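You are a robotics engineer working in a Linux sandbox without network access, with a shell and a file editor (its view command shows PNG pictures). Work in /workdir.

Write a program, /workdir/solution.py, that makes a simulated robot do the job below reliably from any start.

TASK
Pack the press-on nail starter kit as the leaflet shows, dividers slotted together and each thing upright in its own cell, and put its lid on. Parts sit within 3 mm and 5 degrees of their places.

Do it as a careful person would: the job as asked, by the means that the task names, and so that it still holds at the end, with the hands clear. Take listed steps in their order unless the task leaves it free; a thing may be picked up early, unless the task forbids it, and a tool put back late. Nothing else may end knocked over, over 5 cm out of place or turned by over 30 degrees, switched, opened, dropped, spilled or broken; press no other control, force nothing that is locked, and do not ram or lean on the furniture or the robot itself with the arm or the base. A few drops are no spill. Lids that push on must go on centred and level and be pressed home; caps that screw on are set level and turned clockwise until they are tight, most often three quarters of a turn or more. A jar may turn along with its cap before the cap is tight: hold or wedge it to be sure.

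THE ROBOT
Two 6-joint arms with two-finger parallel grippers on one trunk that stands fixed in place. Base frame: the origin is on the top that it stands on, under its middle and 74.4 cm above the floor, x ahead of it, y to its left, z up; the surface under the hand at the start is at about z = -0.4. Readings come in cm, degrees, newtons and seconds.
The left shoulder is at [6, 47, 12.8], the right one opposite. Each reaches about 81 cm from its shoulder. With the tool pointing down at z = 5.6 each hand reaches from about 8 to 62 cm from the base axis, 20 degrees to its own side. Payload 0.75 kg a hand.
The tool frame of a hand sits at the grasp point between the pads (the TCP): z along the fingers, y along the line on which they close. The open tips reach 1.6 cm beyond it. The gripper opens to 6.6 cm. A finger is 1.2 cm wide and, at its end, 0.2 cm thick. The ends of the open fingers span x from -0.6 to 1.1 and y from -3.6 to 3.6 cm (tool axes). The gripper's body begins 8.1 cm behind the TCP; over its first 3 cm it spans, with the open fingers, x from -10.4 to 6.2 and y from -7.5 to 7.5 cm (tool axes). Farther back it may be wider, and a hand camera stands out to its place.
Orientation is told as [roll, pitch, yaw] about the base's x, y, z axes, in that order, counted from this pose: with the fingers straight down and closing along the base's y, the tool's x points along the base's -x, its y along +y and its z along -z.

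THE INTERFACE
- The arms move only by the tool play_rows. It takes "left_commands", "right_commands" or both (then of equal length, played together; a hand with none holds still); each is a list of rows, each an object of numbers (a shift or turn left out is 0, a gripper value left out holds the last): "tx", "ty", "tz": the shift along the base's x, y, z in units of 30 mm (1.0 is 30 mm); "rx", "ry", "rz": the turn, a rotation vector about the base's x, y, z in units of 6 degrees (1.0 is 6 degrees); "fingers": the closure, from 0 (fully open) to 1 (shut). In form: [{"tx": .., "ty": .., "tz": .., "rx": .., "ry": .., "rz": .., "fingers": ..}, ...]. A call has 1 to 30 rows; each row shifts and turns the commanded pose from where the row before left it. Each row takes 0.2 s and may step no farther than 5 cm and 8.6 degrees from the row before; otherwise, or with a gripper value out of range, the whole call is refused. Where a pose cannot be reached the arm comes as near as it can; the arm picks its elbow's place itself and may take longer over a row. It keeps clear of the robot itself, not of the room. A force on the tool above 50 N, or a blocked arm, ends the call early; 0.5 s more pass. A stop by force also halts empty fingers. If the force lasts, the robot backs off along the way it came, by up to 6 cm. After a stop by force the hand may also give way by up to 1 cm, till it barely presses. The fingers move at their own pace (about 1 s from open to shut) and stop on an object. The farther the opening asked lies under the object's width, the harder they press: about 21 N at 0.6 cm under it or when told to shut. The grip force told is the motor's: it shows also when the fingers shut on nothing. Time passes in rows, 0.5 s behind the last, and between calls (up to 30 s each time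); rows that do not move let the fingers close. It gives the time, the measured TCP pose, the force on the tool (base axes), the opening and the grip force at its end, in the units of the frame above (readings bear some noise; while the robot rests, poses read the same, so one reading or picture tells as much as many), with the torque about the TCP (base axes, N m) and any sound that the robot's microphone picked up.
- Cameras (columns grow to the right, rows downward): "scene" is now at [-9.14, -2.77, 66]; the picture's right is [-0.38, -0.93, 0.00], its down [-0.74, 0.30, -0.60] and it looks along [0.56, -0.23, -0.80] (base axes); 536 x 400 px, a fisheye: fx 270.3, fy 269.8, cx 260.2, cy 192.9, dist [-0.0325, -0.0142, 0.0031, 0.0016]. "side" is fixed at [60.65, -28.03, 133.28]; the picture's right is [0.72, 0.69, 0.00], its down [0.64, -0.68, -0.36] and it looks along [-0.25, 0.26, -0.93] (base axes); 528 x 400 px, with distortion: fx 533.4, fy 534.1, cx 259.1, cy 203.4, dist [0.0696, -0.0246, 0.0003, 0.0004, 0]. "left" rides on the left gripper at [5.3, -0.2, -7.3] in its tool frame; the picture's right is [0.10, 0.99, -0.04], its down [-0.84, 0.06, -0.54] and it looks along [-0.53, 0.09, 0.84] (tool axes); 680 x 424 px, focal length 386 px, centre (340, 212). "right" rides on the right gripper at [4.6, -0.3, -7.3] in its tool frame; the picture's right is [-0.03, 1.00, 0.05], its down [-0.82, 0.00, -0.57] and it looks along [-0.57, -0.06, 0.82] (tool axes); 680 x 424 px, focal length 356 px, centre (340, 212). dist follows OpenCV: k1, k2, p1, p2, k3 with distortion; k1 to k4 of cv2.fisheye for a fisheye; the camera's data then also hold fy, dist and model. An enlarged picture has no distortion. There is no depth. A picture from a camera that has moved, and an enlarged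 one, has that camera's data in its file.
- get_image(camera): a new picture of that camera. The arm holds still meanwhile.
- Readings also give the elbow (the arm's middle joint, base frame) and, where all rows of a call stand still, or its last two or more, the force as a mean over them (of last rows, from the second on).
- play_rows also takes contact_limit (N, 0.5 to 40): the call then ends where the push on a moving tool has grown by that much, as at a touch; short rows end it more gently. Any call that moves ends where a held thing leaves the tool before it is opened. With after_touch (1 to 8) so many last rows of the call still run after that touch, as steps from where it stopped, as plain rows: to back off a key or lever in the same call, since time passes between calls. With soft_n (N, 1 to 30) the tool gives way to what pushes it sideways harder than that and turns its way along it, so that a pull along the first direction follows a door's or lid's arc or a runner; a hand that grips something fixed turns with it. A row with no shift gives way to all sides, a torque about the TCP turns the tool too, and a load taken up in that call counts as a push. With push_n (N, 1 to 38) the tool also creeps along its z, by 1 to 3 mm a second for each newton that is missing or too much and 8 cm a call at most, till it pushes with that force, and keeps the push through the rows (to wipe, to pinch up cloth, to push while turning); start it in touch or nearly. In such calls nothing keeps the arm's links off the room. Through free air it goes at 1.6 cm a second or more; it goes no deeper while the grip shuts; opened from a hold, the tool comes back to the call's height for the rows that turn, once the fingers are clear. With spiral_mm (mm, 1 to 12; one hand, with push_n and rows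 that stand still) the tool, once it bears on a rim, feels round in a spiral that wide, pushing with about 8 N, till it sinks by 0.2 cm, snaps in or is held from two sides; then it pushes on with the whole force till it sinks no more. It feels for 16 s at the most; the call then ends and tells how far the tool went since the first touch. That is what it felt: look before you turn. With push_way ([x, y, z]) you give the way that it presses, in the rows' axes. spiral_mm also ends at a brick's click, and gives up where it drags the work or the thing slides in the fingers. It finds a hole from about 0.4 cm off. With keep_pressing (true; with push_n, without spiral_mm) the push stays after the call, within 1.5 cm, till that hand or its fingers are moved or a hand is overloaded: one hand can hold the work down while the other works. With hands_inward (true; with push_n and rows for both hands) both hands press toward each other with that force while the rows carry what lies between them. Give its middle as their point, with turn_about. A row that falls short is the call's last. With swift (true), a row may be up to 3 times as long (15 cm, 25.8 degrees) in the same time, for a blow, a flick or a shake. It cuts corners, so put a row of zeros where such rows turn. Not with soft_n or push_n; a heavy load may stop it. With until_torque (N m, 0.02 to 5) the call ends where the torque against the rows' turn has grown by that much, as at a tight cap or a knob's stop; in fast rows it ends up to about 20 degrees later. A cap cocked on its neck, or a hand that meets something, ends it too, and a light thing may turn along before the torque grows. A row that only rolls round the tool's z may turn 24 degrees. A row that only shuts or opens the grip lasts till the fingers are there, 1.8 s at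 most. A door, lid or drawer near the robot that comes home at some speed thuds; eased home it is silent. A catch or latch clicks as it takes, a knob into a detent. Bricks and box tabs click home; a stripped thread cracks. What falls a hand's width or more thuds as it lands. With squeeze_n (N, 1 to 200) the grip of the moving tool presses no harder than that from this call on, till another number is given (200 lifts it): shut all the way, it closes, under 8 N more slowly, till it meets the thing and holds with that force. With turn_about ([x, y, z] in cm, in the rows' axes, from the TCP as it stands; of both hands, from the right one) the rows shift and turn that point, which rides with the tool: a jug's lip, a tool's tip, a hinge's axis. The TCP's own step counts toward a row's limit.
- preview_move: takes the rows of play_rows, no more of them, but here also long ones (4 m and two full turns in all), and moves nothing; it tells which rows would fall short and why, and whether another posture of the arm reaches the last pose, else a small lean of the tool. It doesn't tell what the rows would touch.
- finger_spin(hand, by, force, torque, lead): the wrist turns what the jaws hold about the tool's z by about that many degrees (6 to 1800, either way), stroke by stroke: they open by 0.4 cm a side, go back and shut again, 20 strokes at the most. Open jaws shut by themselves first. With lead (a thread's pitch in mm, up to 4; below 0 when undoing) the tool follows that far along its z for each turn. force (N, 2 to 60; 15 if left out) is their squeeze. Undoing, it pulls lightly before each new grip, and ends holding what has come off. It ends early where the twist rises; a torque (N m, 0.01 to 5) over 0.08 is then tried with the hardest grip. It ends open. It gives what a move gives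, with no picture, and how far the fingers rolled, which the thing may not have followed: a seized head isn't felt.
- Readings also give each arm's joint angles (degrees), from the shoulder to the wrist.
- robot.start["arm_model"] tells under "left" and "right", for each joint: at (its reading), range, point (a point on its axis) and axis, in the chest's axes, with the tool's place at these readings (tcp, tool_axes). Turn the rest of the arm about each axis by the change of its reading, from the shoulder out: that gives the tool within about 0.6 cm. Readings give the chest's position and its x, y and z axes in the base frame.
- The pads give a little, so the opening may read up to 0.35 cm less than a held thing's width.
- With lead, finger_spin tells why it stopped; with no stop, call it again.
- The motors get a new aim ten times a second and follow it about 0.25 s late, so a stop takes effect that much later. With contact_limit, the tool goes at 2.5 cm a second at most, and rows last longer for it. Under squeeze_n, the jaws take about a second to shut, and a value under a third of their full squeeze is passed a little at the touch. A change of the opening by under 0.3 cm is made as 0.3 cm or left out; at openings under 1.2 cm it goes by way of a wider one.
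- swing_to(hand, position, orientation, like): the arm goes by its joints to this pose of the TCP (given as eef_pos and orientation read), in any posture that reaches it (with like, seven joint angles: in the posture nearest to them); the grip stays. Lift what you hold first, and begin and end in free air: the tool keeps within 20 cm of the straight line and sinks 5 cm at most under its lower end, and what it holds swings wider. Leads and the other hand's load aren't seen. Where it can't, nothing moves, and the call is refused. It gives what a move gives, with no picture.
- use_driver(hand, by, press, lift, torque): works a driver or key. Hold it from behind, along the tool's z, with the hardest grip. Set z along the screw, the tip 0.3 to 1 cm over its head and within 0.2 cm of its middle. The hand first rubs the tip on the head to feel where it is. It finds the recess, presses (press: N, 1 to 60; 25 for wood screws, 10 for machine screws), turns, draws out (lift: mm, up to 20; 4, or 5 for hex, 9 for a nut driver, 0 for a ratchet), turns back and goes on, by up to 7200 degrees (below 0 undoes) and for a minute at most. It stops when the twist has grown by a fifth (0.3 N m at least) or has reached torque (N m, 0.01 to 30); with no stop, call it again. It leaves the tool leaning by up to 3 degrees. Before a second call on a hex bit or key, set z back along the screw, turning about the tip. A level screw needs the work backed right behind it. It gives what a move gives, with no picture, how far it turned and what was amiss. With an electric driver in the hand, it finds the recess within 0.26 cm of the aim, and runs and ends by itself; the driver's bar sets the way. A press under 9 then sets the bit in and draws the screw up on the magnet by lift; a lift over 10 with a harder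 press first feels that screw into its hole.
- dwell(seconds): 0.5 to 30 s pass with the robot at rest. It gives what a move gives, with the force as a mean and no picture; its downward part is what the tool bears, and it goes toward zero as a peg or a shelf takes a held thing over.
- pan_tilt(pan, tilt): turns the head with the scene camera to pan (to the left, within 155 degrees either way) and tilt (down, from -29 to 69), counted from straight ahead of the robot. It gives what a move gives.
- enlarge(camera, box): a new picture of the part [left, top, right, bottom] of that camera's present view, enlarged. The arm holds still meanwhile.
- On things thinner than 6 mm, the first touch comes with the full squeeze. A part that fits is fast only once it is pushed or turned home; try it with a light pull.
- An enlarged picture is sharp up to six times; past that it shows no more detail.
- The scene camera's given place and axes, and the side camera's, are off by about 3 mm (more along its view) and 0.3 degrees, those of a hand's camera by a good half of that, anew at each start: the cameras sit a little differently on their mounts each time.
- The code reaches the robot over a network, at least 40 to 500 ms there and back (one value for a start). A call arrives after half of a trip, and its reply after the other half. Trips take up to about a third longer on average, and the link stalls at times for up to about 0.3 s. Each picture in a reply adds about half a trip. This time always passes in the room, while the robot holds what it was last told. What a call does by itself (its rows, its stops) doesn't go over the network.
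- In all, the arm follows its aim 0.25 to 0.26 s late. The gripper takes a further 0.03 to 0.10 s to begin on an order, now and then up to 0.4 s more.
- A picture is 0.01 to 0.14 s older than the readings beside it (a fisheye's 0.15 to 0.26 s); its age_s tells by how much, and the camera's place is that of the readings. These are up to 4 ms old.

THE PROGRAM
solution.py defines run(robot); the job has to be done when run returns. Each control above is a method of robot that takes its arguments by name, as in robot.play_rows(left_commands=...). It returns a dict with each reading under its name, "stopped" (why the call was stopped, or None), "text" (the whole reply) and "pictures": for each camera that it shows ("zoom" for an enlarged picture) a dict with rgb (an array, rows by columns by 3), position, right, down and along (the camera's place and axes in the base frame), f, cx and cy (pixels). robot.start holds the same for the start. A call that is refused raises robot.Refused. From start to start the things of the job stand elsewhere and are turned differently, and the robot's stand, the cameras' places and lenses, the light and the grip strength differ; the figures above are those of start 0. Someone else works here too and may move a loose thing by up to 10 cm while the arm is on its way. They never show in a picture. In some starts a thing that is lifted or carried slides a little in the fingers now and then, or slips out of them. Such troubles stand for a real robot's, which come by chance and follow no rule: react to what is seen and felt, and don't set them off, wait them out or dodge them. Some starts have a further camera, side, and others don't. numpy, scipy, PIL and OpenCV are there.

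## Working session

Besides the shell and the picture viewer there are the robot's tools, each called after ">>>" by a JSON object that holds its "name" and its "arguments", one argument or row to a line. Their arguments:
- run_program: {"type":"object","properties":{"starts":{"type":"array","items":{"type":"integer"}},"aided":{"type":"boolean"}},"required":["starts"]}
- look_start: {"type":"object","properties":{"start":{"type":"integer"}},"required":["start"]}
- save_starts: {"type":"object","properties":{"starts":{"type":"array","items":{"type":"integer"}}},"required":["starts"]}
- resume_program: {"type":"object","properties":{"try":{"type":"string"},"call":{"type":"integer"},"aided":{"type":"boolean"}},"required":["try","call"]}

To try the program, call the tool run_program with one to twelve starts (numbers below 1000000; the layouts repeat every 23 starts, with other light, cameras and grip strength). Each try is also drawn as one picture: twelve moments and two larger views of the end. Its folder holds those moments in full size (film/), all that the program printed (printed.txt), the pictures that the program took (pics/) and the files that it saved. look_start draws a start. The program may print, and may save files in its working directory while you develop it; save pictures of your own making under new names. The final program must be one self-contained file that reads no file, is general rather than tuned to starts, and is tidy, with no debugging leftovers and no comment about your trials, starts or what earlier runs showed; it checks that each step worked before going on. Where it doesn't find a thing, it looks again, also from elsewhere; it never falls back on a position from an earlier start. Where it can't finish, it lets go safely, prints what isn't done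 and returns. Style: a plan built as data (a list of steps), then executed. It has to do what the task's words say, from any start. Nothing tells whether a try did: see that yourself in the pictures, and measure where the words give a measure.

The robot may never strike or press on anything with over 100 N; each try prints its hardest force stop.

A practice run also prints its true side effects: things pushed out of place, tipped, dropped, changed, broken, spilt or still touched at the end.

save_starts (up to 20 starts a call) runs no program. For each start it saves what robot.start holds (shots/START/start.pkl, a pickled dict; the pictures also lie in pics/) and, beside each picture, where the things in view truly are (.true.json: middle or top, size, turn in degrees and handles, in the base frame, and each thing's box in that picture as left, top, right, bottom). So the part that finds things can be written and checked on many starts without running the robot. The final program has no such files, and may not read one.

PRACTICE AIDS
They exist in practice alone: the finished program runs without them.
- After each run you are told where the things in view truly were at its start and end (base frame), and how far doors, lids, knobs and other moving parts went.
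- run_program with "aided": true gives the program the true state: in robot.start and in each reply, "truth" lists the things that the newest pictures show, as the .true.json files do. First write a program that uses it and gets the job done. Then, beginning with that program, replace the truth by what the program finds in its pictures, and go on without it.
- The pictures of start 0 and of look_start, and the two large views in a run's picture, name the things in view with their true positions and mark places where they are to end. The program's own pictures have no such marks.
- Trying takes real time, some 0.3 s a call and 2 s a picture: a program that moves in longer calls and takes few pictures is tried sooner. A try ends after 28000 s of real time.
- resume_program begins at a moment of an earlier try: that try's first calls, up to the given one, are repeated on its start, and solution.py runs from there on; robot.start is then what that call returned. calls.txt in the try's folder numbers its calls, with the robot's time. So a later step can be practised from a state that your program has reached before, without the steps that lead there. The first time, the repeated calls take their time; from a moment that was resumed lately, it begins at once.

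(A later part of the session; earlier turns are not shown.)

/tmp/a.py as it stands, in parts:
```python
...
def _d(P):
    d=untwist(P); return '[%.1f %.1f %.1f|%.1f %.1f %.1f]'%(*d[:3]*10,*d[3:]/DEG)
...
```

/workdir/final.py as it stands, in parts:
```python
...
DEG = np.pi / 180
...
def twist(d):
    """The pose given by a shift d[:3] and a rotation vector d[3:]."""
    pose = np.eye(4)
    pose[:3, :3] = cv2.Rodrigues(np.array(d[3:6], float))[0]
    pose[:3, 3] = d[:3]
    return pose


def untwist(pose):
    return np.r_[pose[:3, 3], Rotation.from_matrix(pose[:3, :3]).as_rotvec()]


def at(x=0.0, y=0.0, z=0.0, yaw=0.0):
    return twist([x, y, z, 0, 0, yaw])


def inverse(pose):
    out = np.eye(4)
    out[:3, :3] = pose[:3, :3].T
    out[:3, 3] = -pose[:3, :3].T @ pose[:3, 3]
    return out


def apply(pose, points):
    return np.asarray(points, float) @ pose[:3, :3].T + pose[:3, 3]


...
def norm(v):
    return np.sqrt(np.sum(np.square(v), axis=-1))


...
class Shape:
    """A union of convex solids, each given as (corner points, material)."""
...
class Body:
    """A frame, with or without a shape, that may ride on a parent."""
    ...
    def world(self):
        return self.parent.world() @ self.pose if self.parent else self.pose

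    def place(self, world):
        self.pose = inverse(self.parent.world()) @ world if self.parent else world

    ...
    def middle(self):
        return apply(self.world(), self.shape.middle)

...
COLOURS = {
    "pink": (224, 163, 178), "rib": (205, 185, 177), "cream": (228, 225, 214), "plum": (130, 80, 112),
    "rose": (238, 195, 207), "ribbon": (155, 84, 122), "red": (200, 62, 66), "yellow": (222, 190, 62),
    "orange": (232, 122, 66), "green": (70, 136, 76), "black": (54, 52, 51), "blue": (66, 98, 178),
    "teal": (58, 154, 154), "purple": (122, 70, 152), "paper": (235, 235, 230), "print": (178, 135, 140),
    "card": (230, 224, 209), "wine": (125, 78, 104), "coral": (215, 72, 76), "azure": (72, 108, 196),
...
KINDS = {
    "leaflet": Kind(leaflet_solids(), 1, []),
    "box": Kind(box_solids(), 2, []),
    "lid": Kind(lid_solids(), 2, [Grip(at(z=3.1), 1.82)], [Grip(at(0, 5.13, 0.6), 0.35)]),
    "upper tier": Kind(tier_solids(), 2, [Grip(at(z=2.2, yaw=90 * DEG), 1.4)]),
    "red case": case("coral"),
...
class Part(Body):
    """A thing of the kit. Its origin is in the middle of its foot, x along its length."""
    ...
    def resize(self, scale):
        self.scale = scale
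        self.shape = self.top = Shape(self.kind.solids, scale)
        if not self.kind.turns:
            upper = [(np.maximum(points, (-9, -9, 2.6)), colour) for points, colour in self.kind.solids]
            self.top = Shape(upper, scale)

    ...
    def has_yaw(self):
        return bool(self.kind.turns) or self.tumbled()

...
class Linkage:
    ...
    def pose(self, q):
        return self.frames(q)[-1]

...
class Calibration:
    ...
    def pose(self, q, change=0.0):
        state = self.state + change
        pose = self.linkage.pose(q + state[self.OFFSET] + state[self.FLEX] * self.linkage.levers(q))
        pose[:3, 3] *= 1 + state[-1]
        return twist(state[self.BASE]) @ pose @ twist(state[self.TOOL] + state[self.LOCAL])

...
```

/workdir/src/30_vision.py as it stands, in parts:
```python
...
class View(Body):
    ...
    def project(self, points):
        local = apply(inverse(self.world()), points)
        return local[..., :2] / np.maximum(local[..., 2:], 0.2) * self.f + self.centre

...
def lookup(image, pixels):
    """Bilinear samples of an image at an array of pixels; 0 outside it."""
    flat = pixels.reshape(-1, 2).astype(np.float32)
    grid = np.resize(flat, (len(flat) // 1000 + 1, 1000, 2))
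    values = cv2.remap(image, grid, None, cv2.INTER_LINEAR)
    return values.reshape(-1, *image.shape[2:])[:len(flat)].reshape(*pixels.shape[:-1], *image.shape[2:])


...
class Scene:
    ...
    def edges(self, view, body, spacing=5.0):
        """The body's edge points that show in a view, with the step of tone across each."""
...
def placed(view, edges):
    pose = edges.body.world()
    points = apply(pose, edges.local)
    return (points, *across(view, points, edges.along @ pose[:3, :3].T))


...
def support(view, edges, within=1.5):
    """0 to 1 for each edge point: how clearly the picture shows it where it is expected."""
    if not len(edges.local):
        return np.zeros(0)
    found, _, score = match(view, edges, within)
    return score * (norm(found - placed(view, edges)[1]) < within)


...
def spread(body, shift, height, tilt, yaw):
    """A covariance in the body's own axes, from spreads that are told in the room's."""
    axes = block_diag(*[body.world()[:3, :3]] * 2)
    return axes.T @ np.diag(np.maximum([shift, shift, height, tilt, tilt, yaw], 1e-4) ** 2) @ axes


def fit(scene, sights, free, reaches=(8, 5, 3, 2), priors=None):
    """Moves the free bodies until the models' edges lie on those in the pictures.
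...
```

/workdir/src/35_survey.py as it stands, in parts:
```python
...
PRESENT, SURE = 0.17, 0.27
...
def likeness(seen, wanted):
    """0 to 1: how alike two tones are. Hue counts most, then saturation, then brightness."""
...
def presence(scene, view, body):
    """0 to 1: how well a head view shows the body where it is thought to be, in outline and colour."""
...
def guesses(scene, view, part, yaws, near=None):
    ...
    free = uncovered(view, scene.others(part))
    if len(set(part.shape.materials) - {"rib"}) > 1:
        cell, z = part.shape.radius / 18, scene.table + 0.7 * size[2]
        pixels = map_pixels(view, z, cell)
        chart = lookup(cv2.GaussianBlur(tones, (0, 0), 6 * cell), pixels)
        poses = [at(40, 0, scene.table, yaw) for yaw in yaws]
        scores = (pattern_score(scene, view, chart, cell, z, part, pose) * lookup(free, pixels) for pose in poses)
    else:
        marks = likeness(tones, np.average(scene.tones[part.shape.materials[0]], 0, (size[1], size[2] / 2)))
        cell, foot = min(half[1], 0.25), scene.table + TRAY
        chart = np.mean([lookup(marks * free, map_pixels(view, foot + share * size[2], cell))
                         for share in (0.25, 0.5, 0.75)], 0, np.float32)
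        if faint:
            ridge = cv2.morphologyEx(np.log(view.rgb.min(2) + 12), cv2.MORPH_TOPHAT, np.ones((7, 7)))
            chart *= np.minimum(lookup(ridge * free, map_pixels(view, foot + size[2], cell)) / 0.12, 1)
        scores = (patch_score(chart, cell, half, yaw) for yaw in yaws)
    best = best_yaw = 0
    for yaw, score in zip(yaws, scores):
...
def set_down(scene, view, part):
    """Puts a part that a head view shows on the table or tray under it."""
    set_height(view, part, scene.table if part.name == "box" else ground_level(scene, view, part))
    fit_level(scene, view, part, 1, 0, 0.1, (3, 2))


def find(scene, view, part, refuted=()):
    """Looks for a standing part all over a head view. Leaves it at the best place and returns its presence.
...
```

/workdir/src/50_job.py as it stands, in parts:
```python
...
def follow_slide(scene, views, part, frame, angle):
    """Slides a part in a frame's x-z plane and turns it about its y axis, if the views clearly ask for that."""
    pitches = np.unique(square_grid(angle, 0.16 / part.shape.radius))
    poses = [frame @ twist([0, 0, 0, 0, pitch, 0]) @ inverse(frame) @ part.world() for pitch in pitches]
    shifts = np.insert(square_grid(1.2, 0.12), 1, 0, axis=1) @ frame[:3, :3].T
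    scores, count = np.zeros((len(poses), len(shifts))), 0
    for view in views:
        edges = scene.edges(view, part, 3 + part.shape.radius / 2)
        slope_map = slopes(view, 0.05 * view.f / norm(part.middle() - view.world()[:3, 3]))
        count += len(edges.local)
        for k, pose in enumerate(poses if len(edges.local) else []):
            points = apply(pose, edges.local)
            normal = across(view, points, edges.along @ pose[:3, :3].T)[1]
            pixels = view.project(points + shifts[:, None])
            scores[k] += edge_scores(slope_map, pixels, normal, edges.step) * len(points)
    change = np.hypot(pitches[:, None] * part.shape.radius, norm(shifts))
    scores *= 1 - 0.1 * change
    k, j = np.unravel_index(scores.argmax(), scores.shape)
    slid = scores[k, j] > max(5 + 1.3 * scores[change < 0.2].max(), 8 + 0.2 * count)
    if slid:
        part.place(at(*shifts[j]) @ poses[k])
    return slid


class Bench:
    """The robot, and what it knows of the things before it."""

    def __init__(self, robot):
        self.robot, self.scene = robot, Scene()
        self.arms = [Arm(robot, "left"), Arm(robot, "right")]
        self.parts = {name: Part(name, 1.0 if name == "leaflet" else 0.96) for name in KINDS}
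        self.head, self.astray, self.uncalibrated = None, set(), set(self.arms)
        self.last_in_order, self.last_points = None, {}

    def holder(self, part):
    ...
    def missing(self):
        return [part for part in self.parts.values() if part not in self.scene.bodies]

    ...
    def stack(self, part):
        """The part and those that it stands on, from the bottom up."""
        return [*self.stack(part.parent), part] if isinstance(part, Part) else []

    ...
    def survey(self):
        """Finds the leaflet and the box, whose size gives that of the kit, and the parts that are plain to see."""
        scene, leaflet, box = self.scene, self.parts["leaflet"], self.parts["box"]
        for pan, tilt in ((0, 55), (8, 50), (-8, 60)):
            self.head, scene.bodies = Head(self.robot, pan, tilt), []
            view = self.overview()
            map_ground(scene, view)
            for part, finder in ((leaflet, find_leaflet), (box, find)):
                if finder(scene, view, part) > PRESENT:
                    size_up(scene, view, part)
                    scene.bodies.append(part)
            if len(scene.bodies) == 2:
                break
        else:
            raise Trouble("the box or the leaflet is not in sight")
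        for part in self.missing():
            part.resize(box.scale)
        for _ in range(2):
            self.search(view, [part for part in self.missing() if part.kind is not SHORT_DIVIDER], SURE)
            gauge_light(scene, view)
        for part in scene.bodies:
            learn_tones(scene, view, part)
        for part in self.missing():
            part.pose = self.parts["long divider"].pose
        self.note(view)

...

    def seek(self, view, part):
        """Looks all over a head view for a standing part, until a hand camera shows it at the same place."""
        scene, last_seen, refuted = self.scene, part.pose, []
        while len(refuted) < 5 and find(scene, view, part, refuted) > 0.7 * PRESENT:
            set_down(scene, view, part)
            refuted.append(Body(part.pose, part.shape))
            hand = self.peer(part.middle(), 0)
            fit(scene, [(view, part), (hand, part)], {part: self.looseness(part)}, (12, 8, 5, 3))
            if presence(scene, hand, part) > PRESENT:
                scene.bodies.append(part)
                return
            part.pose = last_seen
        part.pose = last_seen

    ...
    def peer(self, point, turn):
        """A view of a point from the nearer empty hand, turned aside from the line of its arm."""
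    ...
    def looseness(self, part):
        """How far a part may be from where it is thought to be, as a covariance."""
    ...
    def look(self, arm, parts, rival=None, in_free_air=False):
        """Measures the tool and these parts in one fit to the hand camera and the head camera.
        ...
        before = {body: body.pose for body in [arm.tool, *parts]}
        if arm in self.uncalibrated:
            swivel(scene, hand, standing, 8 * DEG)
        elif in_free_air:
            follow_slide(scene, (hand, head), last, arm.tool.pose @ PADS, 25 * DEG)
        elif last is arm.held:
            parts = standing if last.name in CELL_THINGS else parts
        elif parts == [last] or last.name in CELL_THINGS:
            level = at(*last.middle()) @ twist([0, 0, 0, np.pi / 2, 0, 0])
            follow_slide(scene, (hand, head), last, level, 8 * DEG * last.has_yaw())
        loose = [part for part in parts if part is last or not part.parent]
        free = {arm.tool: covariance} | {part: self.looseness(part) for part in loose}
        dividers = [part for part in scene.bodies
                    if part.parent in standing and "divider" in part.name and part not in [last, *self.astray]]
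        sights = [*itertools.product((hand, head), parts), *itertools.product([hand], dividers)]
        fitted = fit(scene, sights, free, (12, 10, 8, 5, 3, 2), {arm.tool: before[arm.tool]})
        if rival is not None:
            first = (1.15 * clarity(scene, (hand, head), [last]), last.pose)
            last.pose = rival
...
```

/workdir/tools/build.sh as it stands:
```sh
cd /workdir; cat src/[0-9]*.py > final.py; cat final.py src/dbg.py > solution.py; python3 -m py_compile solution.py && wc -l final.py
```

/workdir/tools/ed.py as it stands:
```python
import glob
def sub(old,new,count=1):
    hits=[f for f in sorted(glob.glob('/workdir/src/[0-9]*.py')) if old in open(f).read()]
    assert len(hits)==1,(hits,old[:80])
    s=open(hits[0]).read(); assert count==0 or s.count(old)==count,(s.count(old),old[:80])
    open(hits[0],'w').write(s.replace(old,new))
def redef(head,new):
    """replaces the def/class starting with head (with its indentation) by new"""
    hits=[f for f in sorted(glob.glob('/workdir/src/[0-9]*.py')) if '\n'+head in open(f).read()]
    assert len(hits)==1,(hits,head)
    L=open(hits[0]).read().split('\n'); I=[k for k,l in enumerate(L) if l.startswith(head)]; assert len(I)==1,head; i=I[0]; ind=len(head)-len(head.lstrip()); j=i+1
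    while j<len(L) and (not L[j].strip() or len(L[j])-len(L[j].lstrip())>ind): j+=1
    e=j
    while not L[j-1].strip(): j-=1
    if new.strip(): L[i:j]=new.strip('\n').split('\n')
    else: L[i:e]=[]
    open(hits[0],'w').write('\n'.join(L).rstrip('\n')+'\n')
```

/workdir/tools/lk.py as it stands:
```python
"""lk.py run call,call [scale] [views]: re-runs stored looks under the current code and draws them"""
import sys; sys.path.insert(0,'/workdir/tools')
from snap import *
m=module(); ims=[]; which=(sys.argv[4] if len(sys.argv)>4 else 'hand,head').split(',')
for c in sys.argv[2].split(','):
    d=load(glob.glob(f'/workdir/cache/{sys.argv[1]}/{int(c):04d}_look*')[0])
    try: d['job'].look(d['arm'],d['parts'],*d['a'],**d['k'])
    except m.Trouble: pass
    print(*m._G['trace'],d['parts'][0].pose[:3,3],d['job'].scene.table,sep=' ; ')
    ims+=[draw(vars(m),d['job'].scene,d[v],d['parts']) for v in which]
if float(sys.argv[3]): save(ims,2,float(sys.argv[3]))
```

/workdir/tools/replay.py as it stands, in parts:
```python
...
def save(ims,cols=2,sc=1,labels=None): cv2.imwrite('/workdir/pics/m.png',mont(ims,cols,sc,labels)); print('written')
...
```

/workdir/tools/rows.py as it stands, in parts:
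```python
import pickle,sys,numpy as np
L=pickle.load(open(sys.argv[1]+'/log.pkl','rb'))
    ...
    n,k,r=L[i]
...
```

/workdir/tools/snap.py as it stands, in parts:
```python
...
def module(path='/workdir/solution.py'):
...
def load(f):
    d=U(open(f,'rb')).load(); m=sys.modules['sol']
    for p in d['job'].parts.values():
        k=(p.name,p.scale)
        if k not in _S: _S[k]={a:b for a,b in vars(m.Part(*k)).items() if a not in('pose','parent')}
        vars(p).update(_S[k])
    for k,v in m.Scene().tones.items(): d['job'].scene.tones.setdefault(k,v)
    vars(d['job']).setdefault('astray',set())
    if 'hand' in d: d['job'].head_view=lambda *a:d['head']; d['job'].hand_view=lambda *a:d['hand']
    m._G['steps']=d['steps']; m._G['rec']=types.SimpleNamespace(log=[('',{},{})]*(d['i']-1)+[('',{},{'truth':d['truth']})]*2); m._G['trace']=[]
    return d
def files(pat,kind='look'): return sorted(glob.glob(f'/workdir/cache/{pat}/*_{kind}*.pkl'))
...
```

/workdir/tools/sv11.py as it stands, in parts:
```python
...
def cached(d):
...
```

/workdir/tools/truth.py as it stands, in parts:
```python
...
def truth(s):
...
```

```bash
cd /workdir/tools && cat > /tmp/e.py <<'E'
from ed import *
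sub("""        marks = likeness(tones, np.average(scene.tones[part.shape.materials[0]], 0, (size[1], size[2] / 2)))
""","""        top, side = scene.tones[part.shape.materials[0]]
        marks = likeness(tones, np.average([top, side + (part.lit, 0, 0)], 0, (size[1], size[2] / 2)))
""")
redef("    def seek(self",'''
    def seek(self, view, part, refuted):
        """Looks all over a head view for a standing part, until a hand camera shows it at the same place."""
        scene, last_seen = self.scene, part.pose
        while len(refuted) < 6 and find(scene, view, part, refuted) > 0.7 * PRESENT:
            set_down(scene, view, part)
            guess, hand = Body(part.pose, part.shape), self.peer(part.middle(), 0)
            follow_shift(scene, (hand, view), part)
            fit(scene, [(view, part), (hand, part)], {part: self.looseness(part)}, (12, 8, 5, 3))
            if presence(scene, hand, part) > PRESENT:
                scene.bodies.append(part)
                return
            refuted.append(guess)
            part.pose = last_seen
        part.pose = last_seen
''')
sub("""        for part in self.missing():
            if part not in self.astray:
                self.seek(view, part)
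""","""        refuted = {material: [] for material in COLOURS}
        for part in self.missing():
            if part not in self.astray:
                self.seek(view, part, refuted[part.shape.materials[0]])
""")
sub("""            level = at(*last.middle()) @ twist([0, 0, 0, np.pi / 2, 0, 0])
            follow_slide(scene, (hand, head), last, level, 8 * DEG * last.has_yaw())
""","""            follow_shift(scene, (hand, head), last)
""")
sub('''

class Bench:''','''

def follow_shift(scene, views, part):
    """The same for a part that may have shifted on what it stands on."""
    follow_slide(scene, views, part, twist([*part.middle(), np.pi / 2, 0, 0]), 8 * DEG * part.has_yaw())


class Bench:''')
sub("""    slid = scores[k, j] > max(5 + 1.3 * scores[change < 0.2].max(), 8 + 0.2 * count)
    if slid:
        part.place(at(*shifts[j]) @ poses[k])
    return slid
""","""    if scores[k, j] > max(5 + 1.3 * scores[change < 0.2].max(), 8 + 0.2 * count):
        part.place(at(*shifts[j]) @ poses[k])
""")
E
PYTHONPATH=. python3 /tmp/e.py && cd .. && grep -n "follow_slide" src/[0-9]*.py && sh tools/build.sh && cat > tools/sv10.py <<'E'
"""the order in which seek would come to the short dividers"""
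from sv11 import *
for d in sys.argv[1:]:
    S,v=cached(d); s=int(d.split('start')[1]); T=[t for t in truth(s%23) if t['name']=='short divider']; out=[]; ref=[]
    ld=[b for b in S.bodies if b.name=='long divider'][0]
    for n in '123':
        p=Part('short divider '+n,ld.scale)
        while len(ref)<4:
            p.pose=ld.pose; r=find(S,v,p,ref); set_down(S,v,p); e=min(norm((p.middle()-t['centre'])[:2]) for t in T)
            out.append('%.0f(%.1f)'%(100*r,p.lit)+(' e%.1f'%e if e>1 else '')+(' @%.0f,%.0f'%tuple(p.middle()[:2]) if e>2 else ''))
            if e<2: S.bodies.append(p); break
            ref.append(Body(p.pose,p.shape))
    print(s,len(T),[n[:3] for n in KINDS if n not in [b.name for b in S.bodies]] or '',' | '.join(out),flush=True)
E
(python3 tools/sv10.py runs/020_* runs/022_start10[0-3] runs/017_* > /tmp/a.txt 2>&1 & python3 tools/sv10.py runs/021_start9* runs/022_start10[4-7] runs/019_start3* runs/022_start12* > /tmp/b.txt 2>&1; wait); cat /tmp/a.txt /tmp/b.txt
```

```text
src/50_job.py:54:def follow_slide(scene, views, part, frame, angle):
src/50_job.py:78:    follow_slide(scene, views, part, twist([*part.middle(), np.pi / 2, 0, 0]), 8 * DEG * part.has_yaw())
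src/50_job.py:320:            follow_slide(scene, (hand, head), last, arm.tool.pose @ PADS, 25 * DEG)
2104 final.py
Still running in the background as job /tmp/bash_jobs.1000/220c57cc2e1e (pid 12066).
```

```bash
cd /workdir; cat /tmp/bash_jobs.1000/220c57cc2e1e/rc; cat /tmp/a.txt /tmp/b.txt
```

```text
22 3  56(0.0) | 55(0.0) | 64(-0.3)
23 3  65(0.0) | 49(0.0) | 49(-0.3)
24 3  58(-0.3) | 48(-0.3) | 65(-0.7)
25 3  72(0.0) | 66(0.0) | 66(0.0)
26 3  67(0.0) | 62(0.0) | 53(0.0)
27 3 ['glu'] 53(0.0) | 46(0.0) | 62(-0.3)
28 3  61(0.0) | 59(0.0) | 51(0.0)
29 3  55(0.0) | 47(0.0) | 56(-0.3)
100 3  47(0.0) | 39(0.0) | 37(0.0) e1.7
101 3  50(0.0) e14.0 @15,10 | 42(-0.3) | 42(-0.3) | 32(-0.3)
102 3  60(0.0) | 54(0.0) | 38(0.0)
103 3  70(0.0) | 67(0.0) | 51(0.0)
11 3  55(0.0) | 49(0.0) | 43(0.0)
12 3  59(0.0) | 58(-0.3) | 47(-0.3)
13 3  50(0.0) | 48(0.0) | 45(0.0)
14 3  47(0.0) | 47(0.2) | 70(-0.3)
15 3  53(0.0) | 61(0.0) | 54(0.0)
16 3  65(0.0) | 56(0.0) | 63(0.0)
17 3  60(-0.3) | 56(-0.3) | 54(-0.3)
18 3  58(0.0) | 54(0.0) | 52(-0.3)
20 3 ['glu'] 56(0.0) | 68(-0.3) | 52(-0.3)
92 3  49(0.0) | 46(0.0) | 53(-0.3)
93 3  65(-0.3) | 49(-0.3) | 55(-0.7)
94 3  59(-0.3) | 55(-0.3) | 53(-0.3)
95 3  50(0.0) | 51(0.0) | 45(-0.3)
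96 3 ['sho'] 59(0.0) | 50(0.0) | 49(0.0) e2.5 @34,11 | 37(-0.3) e3.8 @34,17 | 33(0.2) e10.8 @43,7 | 24(0.0) e12.4 @28,1
97 3  55(0.0) | 48(0.0) | 58(-0.3)
98 3  49(0.0) | 52(-0.3) | 59(-0.3)
99 3  66(-0.3) | 66(-0.3) | 50(-0.3)
104 3  50(0.0) | 44(-0.3) | 44(-0.3)
105 3  56(0.0) | 51(0.0) | 57(0.0)
106 3 ['glu'] 58(0.0) | 54(0.0) | 69(-0.3)
107 3  59(0.0) | 60(0.0) | 62(0.0)
34 3  66(0.0) | 69(0.0) | 58(0.0)
35 3  50(0.0) | 49(0.0) | 54(-0.3)
36 3  57(-0.3) | 60(-0.3) | 49(-0.3)
37 3  63(0.0) | 55(0.0) | 50(0.0)
121 3  56(0.0) | 68(0.0) | 61(0.0)
122 3  45(0.0) | 69(-0.3) | 72(-0.3)cat: /tmp/bash_jobs.1000/220c57cc2e1e/rc: No such file or directory
```

```bash
cd /workdir && kill -- -12066 2>/dev/null; awk '$1>=540 && $1<=790' runs/022_start103/trace.txt | cut -c1-150 | head -60
```

```text
543  look  box -/74 p72 upp 73/76 rel[0 0 -1|0 0 0]
544   letgo
549  look  box -/74 p59 upp 74/76 rel[0 0 0|0 0 0] col[25, 50]
558 STOCK missing [] moved [] upp[0 0 0|0 0 0]p0
558 STEP red case
558 pick right 2.41 tilt 0 (22 -13 yaw -66 bend 101) (31 2 yaw 100 bend 40)
562  look  red 60/57 p27  col[17, 34]
568   grip 4.70
571  look  red 52/59 
575  look  box -/74 p57 upp 61/76 red[0 0 -1|1 1 1] 53/69 rel[-3 1 39|0 -1 -1]
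581  look  box -/75 p56 upp 49/75 red 51/57 rel[-2 0 14|0 -1 0]
589  look  box -/74 p57 upp 64/75 red[0 0 1|0 -2 0] 53/24 rel[1 -1 0|1 2 0]
590   letgo
595  look  box -/74 p51 upp 56/72 red 56/59 rel[0 0 0|0 0 1] col[23, 12]
595 STEP blue case
595 pick right 0.83 tilt 0 (18 -4 yaw -60 bend 84) (33 -7 yaw -80 bend 67)
599  look  blu 70/63 p40  col[32, 52]
604   grip 4.70
607  look  blu 51/51 
610  look  box -/74 p46 upp 61/69 blu[0 -1 -1|0 2 -1] 51/56 rel[2 0 36|0 2 1]
614  look  box -/74 p45 upp 60/68 blu 54/51 rel[2 1 14|0 0 0]
621  look  box[-3 2 0|0 0 0] -/75 p46 upp 66/68 blu 55/62 rel[-1 0 8|1 1 0]
624  look  box -/73 p45 upp 61/68 blu 54/57 rel[0 0 14|0 1 0]
629  look  box -/73 p47 upp 67/68 blu 57/61 rel[0 0 7|1 0 0]
632  look  box -/74 p44 upp 62/66 blu 54/57 rel[1 -1 12|0 0 0]
636  look  box[-3 2 0|0 0 0] -/73 p46 upp 67/68 blu 56/59 rel[-1 0 8|1 1 -1]
639  look  box -/73 p45 upp 63/68 blu 54/56 rel[0 1 15|0 0 0]
646  look  box[-3 2 0|0 0 0] -/73 p45 upp 68/68 blu 55/58 rel[0 0 8|1 2 -1]
649  look  box -/73 p45 upp 63/67 blu 53/60 rel[0 0 14|0 0 0]
654  look  box[-3 2 0|0 0 0] -/72 p45 upp 70/66 blu 56/62 rel[-2 1 8|1 1 0]
654 TROUBLE the blue case does not go in
666 STOCK missing [] moved [('blue case', [25.4, -45.2, 26.9], 1.0)] red[0 0 1|0 -1 1]p0 blu[368 -158 203|-2 4 80]p0
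666 STEP blue case
669  look  blu 53/38 
673  look  blu 53/34 
674   letgo
679  look  blu[1 -1 0|0 0 -2] 71/49  col[32, 16]
679 STEP blue case
679 pick right 2.06 tilt 0 (9 9 yaw 88 bend 40) (34 -6 yaw -79 bend 63)
682  look  blu 73/61  col[31, 19]
687   grip 4.70
690  look  blu[0 -1 0|-1 1 -1] 56/47 
694  look  box -/48 p47 upp 61/71 blu 54/52 rel[2 0 36|0 0 1]
698  look  box -/49 p46 upp 58/70 blu 54/48 rel[2 0 15|0 0 0]
703  look  box[-3 2 0|0 0 0] -/48 p46 upp 67/69 blu 56/60 rel[-1 1 8|1 1 0]
706  look  box -/48 p47 upp 55/70 blu 56/50 rel[0 0 14|1 1 0]
710  look  box[-2 2 0|0 0 0] -/45 p46 upp 67/70 blu 56/61 rel[-1 1 8|1 1 0]
713  look  box -/47 p46 upp 61/70 blu 56/52 rel[0 1 14|0 0 0]
717  look  box[-3 2 0|0 0 0] -/45 p46 upp 67/68 blu 57/58 rel[-2 1 8|1 2 0]
720  look  box -/46 p46 upp 61/71 blu 56/52 rel[-1 1 14|0 1 0]
727  look  box[-2 1 0|0 0 0] -/46 p45 upp 66/68 blu 54/60 rel[0 0 8|1 1 0]
730  look  box -/47 p46 upp 61/70 blu 55/53 rel[-1 0 14|0 1 0]
734  look  box[-3 2 0|0 0 0] -/39 p46 upp 67/70 blu 56/58 rel[-1 2 8|1 1 0]
734 TROUBLE the blue case does not go in
746 STOCK missing [] moved [('blue case', [25.6, -45.0, 26.9], 1.0)] red[0 0 0|0 -1 1]p0 blu[375 -172 203|-1 4 79]p0
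746 STEP blue case
749  look  blu 54/37 
754  look  blu 54/35 
755   letgo
760  look  blu[0 0 0|0 0 -2] 71/50  col[30, 13]
```

```bash
cd /workdir && awk '$1>=760 && $1<=810' runs/022_start103/trace.txt | cut -c1-150 | head -14; python3 tools/lk.py 022_start103 614,621 1 hand,head | cut -c1-200; python3 tools/rows.py 022_start103 614 630 | cut -c1-170
```

```text
760  look  blu[0 0 0|0 0 -2] 71/50  col[30, 13]
760 STEP blue case
760 pick right 1.99 tilt 12 (8 10 yaw 88 bend 57) (35 -5 yaw -78 bend 46)
763  look  blu 64/2  col[33, -1]
768   grip 4.70
771  look  blu 49/- 
775  look  box -/45 p48 upp 65/72 blu[1 0 2|-1 -2 -1] 51/51 rel[3 0 35|0 -1 1]
779  look  box -/44 p46 upp 59/70 blu 47/46 rel[3 0 12|0 -1 0]
787  look  box -/42 p49 upp 68/72 blu[0 0 -1|0 2 0] 47/51 rel[-2 -1 1|0 2 0]
788   letgo
793  look  box -/43 p48 upp 66/72 blu 71/62 rel[-1 0 0|0 0 0] col[31, 38]
803 STOCK missing [] moved [] red[0 0 0|0 -1 1]p0 blu[-1 0 -1|0 0 0]p0
803 STEP lid
803 pick right 0.57 tilt 12 (34 -29 yaw -77 bend 113) (34 -1 yaw -78 bend 57)Traceback (most recent call last):
  File "/workdir/tools/lk.py", line 7, in <module>
    try: d['job'].look(d['arm'],d['parts'],*d['a'],**d['k'])
         ~~~~~~~~~~~~~^^^^^^^^^^^^^^^^^^^^^^^^^^^^^^^^^^^^^^
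  File "sol", line 2135, in <lambda>
  File "sol", line 2225, in _col
  File "sol", line 2135, in <lambda>
  File "sol", line 2151, in _look
  File "sol", line 1802, in look
AttributeError: 'Job' object has no attribute 'uncalibrated'. Did you mean: 'calibrate'?
Traceback (most recent call last):
  File "/workdir/tools/rows.py", line 2, in <module>
    L=pickle.load(open(sys.argv[1]+'/log.pkl','rb'))
                  ~~~~^^^^^^^^^^^^^^^^^^^^^^^^^^^^^
FileNotFoundError: [Errno 2] No such file or directory: '022_start103/log.pkl'
```

View /workdir/pics/m.png

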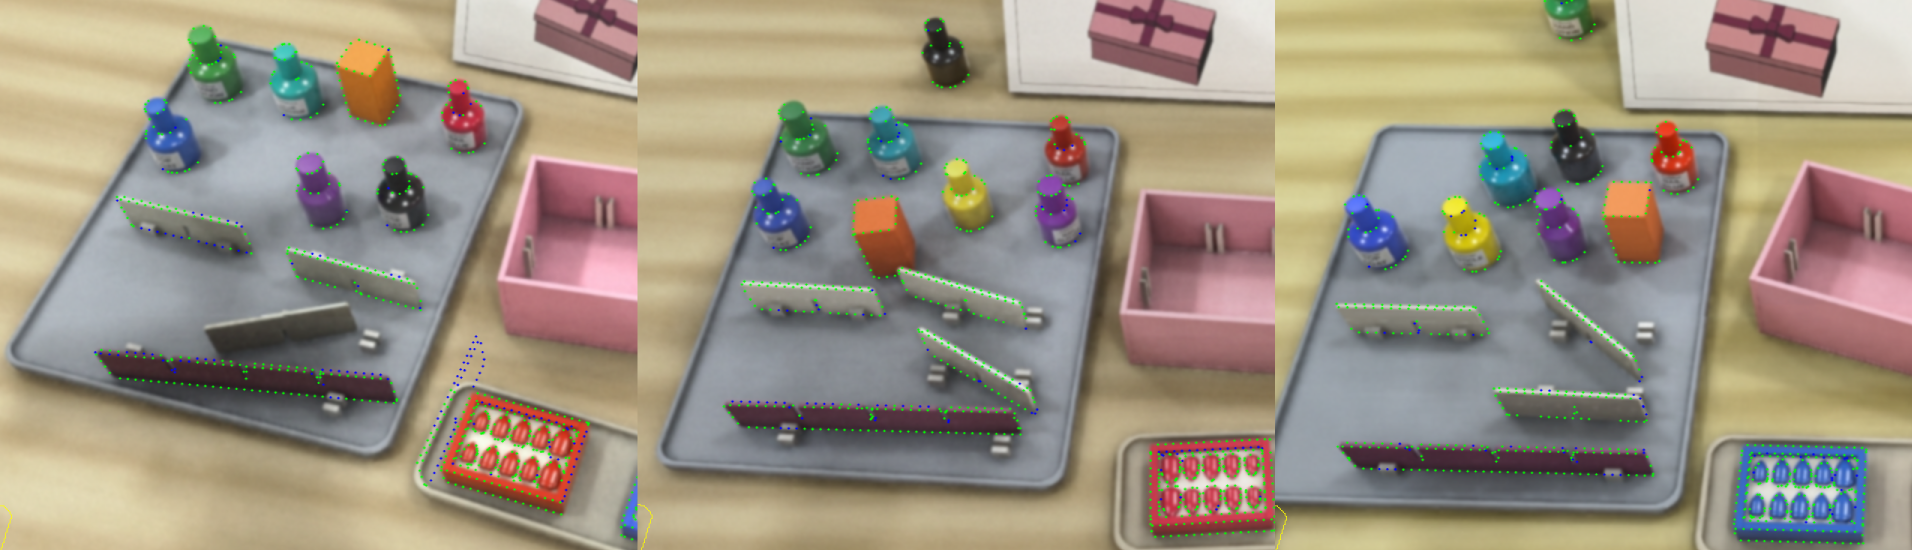

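```bash
cd /workdir && sed -i "s/    vars(d\['job'\]).setdefault('astray',set())/    vars(d['job']).setdefault('astray',set()); vars(d['job']).setdefault('uncalibrated',set())/" tools/snap.py && python3 tools/lk.py 022_start103 614,621 1 hand,head | cut -c1-200; python3 tools/rows.py runs/022_start103 614 630 | cut -c1-170
```

```text
614  look  box -/74 p45 upp 59/68 blu 53/51 rel[2 1 14|0 0 0] ; [32.34 -2.60 -0.52] ; -0.5
621  look  box[-3 2 0|0 0 0] -/75 p46 upp 66/68 blu 56/61 rel[-1 0 8|1 1 0] ; [32.51 -2.31 -0.53] ; -0.5
written
615 r 1 [33.7, -8.0, 9.3] [0.0, -4.0, -82.0] w 4.7 F [-4.1, -6.7, -1.2]
616 r 1 [33.7, -7.9, 9.2] [0.0, -4.0, -82.0] w 4.7 F [-4.5, -5.9, -0.7]
617 r 1 [33.6, -8.0, 9.2] [0.0, -4.0, -82.0] w 4.7 F [5.0, 6.5, -0.2]
618 r 1 [33.6, -7.9, 9.2] [0.0, -4.0, -82.0] w 4.7 F [-1.8, -2.2, -2.8]
619 r 4 [33.7, -7.6, 8.9] [1.0, -3.0, -82.0] w 4.7 F [1.7, 2.5, 12.1]
622 r 2 [33.7, -7.8, 9.5] [0.0, -4.0, -82.0] w 4.7 F [-3.9, -6.8, -1.3]
625 r 1 [33.7, -7.8, 9.3] [-0.0, -5.0, -82.0] w 4.7 F [-3.5, -6.7, -1.8]
626 r 1 [33.7, -7.7, 9.2] [-0.0, -5.0, -82.0] w 4.7 F [-3.8, -7.1, -0.9]
627 r 4 [33.8, -7.7, 8.8] [1.0, -4.0, -82.0] w 4.7 F [1.1, 2.2, 12.5]
630 r 3 [33.8, -7.8, 9.3] [-0.0, -5.0, -82.0] w 4.7 F [0.2, 0.2, -1.9]
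```

View /workdir/pics/m.png

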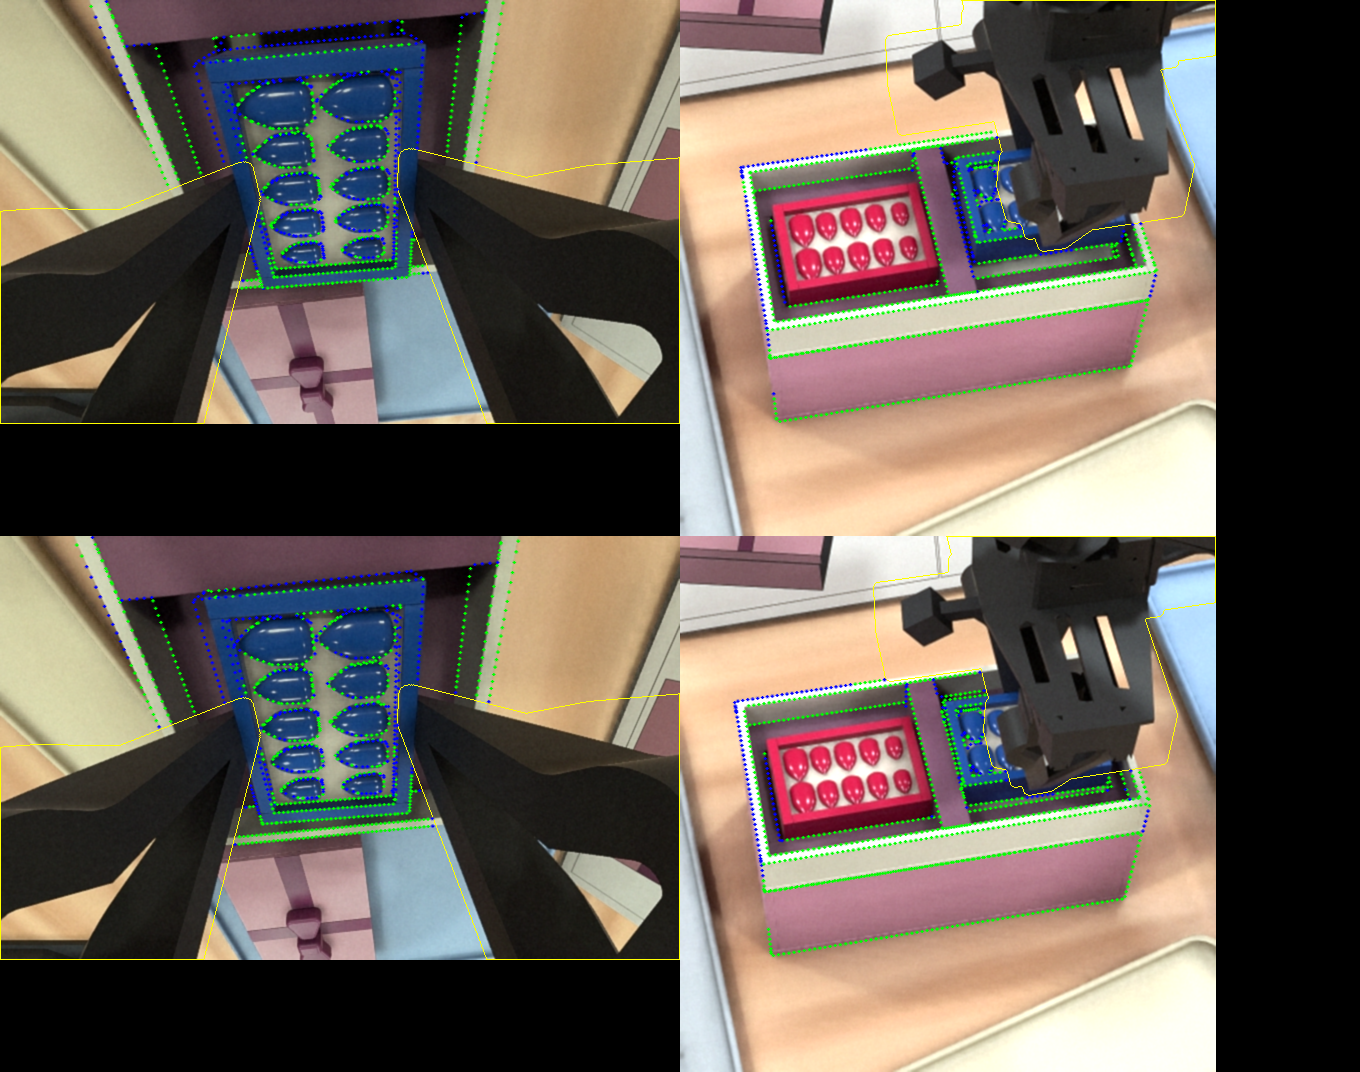

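```bash
cd /workdir && cat > /tmp/t.py <<'E'
import sys; sys.path.insert(0,'/workdir/tools')
from snap import *
import cv2
m=module(); ims=[]
for c in (629,):
    d=load(glob.glob(f'/workdir/cache/022_start103/{c:04d}_look*')[0]); d['job'].look(d['arm'],d['parts'],*d['a'],**d['k'])
    v=d['hand']; S=d['job'].scene
    im=cv2.resize((255*(v.rgb[:,:,::-1]/255)**.5).astype('u1'),None,fx=3,fy=3)
    for b in d['parts']:
        e=S.edges(v,b); s=m.support(v,e)
        for p,q in zip(m.placed(v,e)[1],s): cv2.circle(im,tuple(int(x) for x in np.rint((p+.5)*3-.5)),1,(0,255,0) if q>.3 else (0,0,255),-1)
    cv2.imwrite('/workdir/pics/m.png',im[:950,240:1600]); print(m.untwist(d['arm'].held.pose@d['arm'].grasp.pose),[p.scale for p in d['parts']],m.untwist(d['parts'][1].pose))
E
python3 /tmp/t.py
```

```text
[ 0.13 -0.10 -0.34 -0.03  0.05 -0.02] [0.9287066010446239, 0.9287066010446239, 0.9287066010446239] [ 0.03 -0.00  5.69  0.00 -0.00  0.00]
```

View /workdir/pics/m.png

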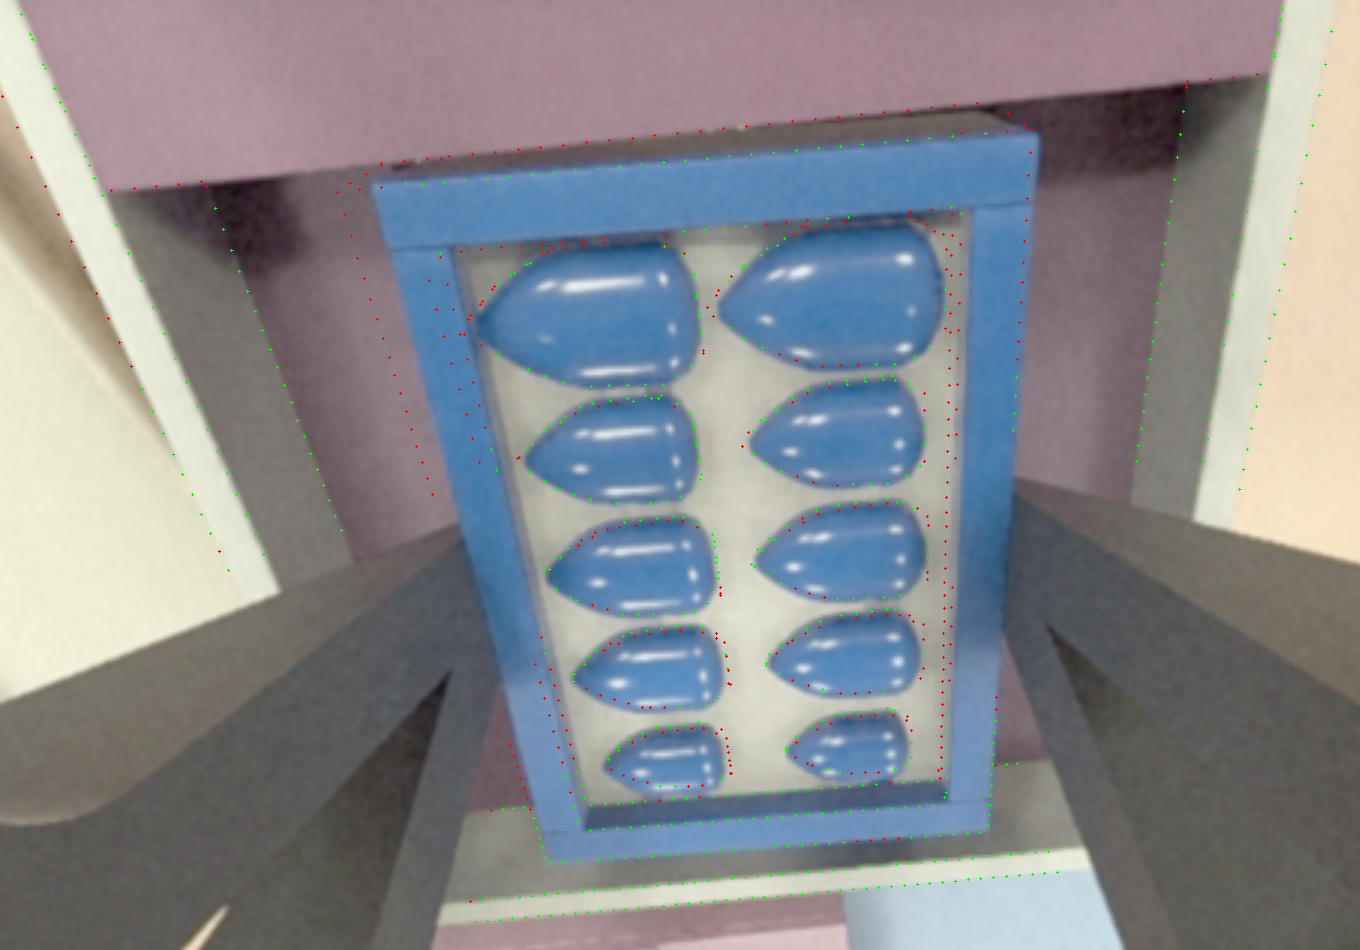

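```bash
cd /workdir && ls cache | tr '\n' ' ' | sed 's/sv_[^ ]* //g'; cat > /tmp/t.py <<'E'
import sys; sys.path.insert(0,'/workdir/tools')
from snap import *
import cv2
m=module(); ims=[]
for f in files('02[12]*','look_free1_*case'):
    d=load(f); S=d['job'].scene; v=d['hand']; p=d['parts'][-1]
    try: d['job'].look(d['arm'],d['parts'],*d['a'],**d['k'])
    except m.Trouble: continue
    b=p.pose; p.shape=p.top=m.Shape(p.kind.solids[:6],p.scale)
    m.fit(S,[(v,p)],{p:m.spread(p,.3,.3,.02,.05)},(12,10,8,5,3,2,2,2))
    print(f[15:34],p.name[:3],m._d(m.inverse(b)@p.pose),'%.2f'%m.support(v,S.edges(v,p),2).mean())
    g=np.stack(np.meshgrid(np.arange(-4,4,.02),np.arange(-3,3,.02),[1.5]),-1)[:,:,0]
    im=m.lookup(v.rgb,v.project(m.apply(p.world(),g*p.scale)))[:,:,::-1].astype('u1').copy()
    for P,_ in p.kind.solids[6:]:
        cv2.polylines(im,[cv2.convexHull(((np.array(P)[:,:2]+[4,3])/.02).astype(np.int32))],True,(0,255,0),1)
    ims.append(im)
save(ims[:9],3,1)
E
python3 /tmp/t.py
```

```text
015_start2 015_start3 015_start7 016_start1 016_start5 017_start11 017_start12 017_start13 017_start14 017_start15 017_start16 017_start17 017_start18 017_start20 017_start21 019_start35 019_start37 020_start22 020_start23 020_start25 020_start26 020_start27 020_start28 020_start29 021_start94 021_start95 021_start97 021_start98 022_start100 022_start103 022_start105 sd_015_start2.pkl sd_015_start3.pkl sd_015_start7.pkl sd_016_start0.pkl sd_016_start1.pkl sd_016_start10.pkl sd_016_start4.pkl sd_016_start5.pkl sd_016_start6.pkl sd_016_start8.pkl sd_016_start9.pkl sd_017_start11.pkl sd_017_start12.pkl sd_017_start13.pkl sd_017_start14.pkl sd_017_start15.pkl sd_017_start16.pkl sd_017_start17.pkl sd_017_start18.pkl sd_017_start20.pkl sd_017_start21.pkl sd_019_start19.pkl sd_019_start22.pkl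 sd_019_start34.pkl sd_019_start35.pkl sd_019_start36.pkl sd_019_start37.pkl 021_start94/0575_lo red [-0.5 1.0 -0.6|-0.4 -0.3 -0.1] 0.57
021_start94/0607_lo blu [-0.5 0.1 -0.6|-0.4 -0.2 0.0] 0.61
021_start95/0595_lo red [-0.2 0.2 0.2|0.1 0.0 0.0] 0.73
021_start95/0629_lo blu [0.1 0.3 -0.1|-0.0 -0.2 -0.1] 0.52
021_start97/0515_lo red [-0.2 0.4 0.0|-0.1 -0.6 0.0] 0.60
021_start97/0550_lo blu [0.0 0.6 -0.3|0.1 -0.1 0.3] 0.52
021_start98/0805_lo red [-0.0 0.1 0.1|-0.1 -0.1 0.1] 0.63
021_start98/0836_lo blu [-0.1 0.1 0.1|0.0 -0.1 0.1] 0.69
022_start103/0562_l red [-0.4 0.1 -0.4|-0.2 -0.2 -0.0] 0.65
022_start103/0599_l blu [-0.1 0.2 0.1|0.1 0.2 0.2] 0.73
022_start103/0679_l blu [0.1 0.1 -0.1|-0.3 -0.3 -0.0] 0.77
022_start103/0682_l blu [-0.1 0.2 0.2|0.1 -0.2 0.3] 0.75
022_start103/0760_l blu [0.0 0.1 -0.0|-0.3 -0.3 -0.0] 0.76
022_start103/0763_l blu [-0.0 0.2 0.1|0.0 -0.0 0.1] 0.70
written
```

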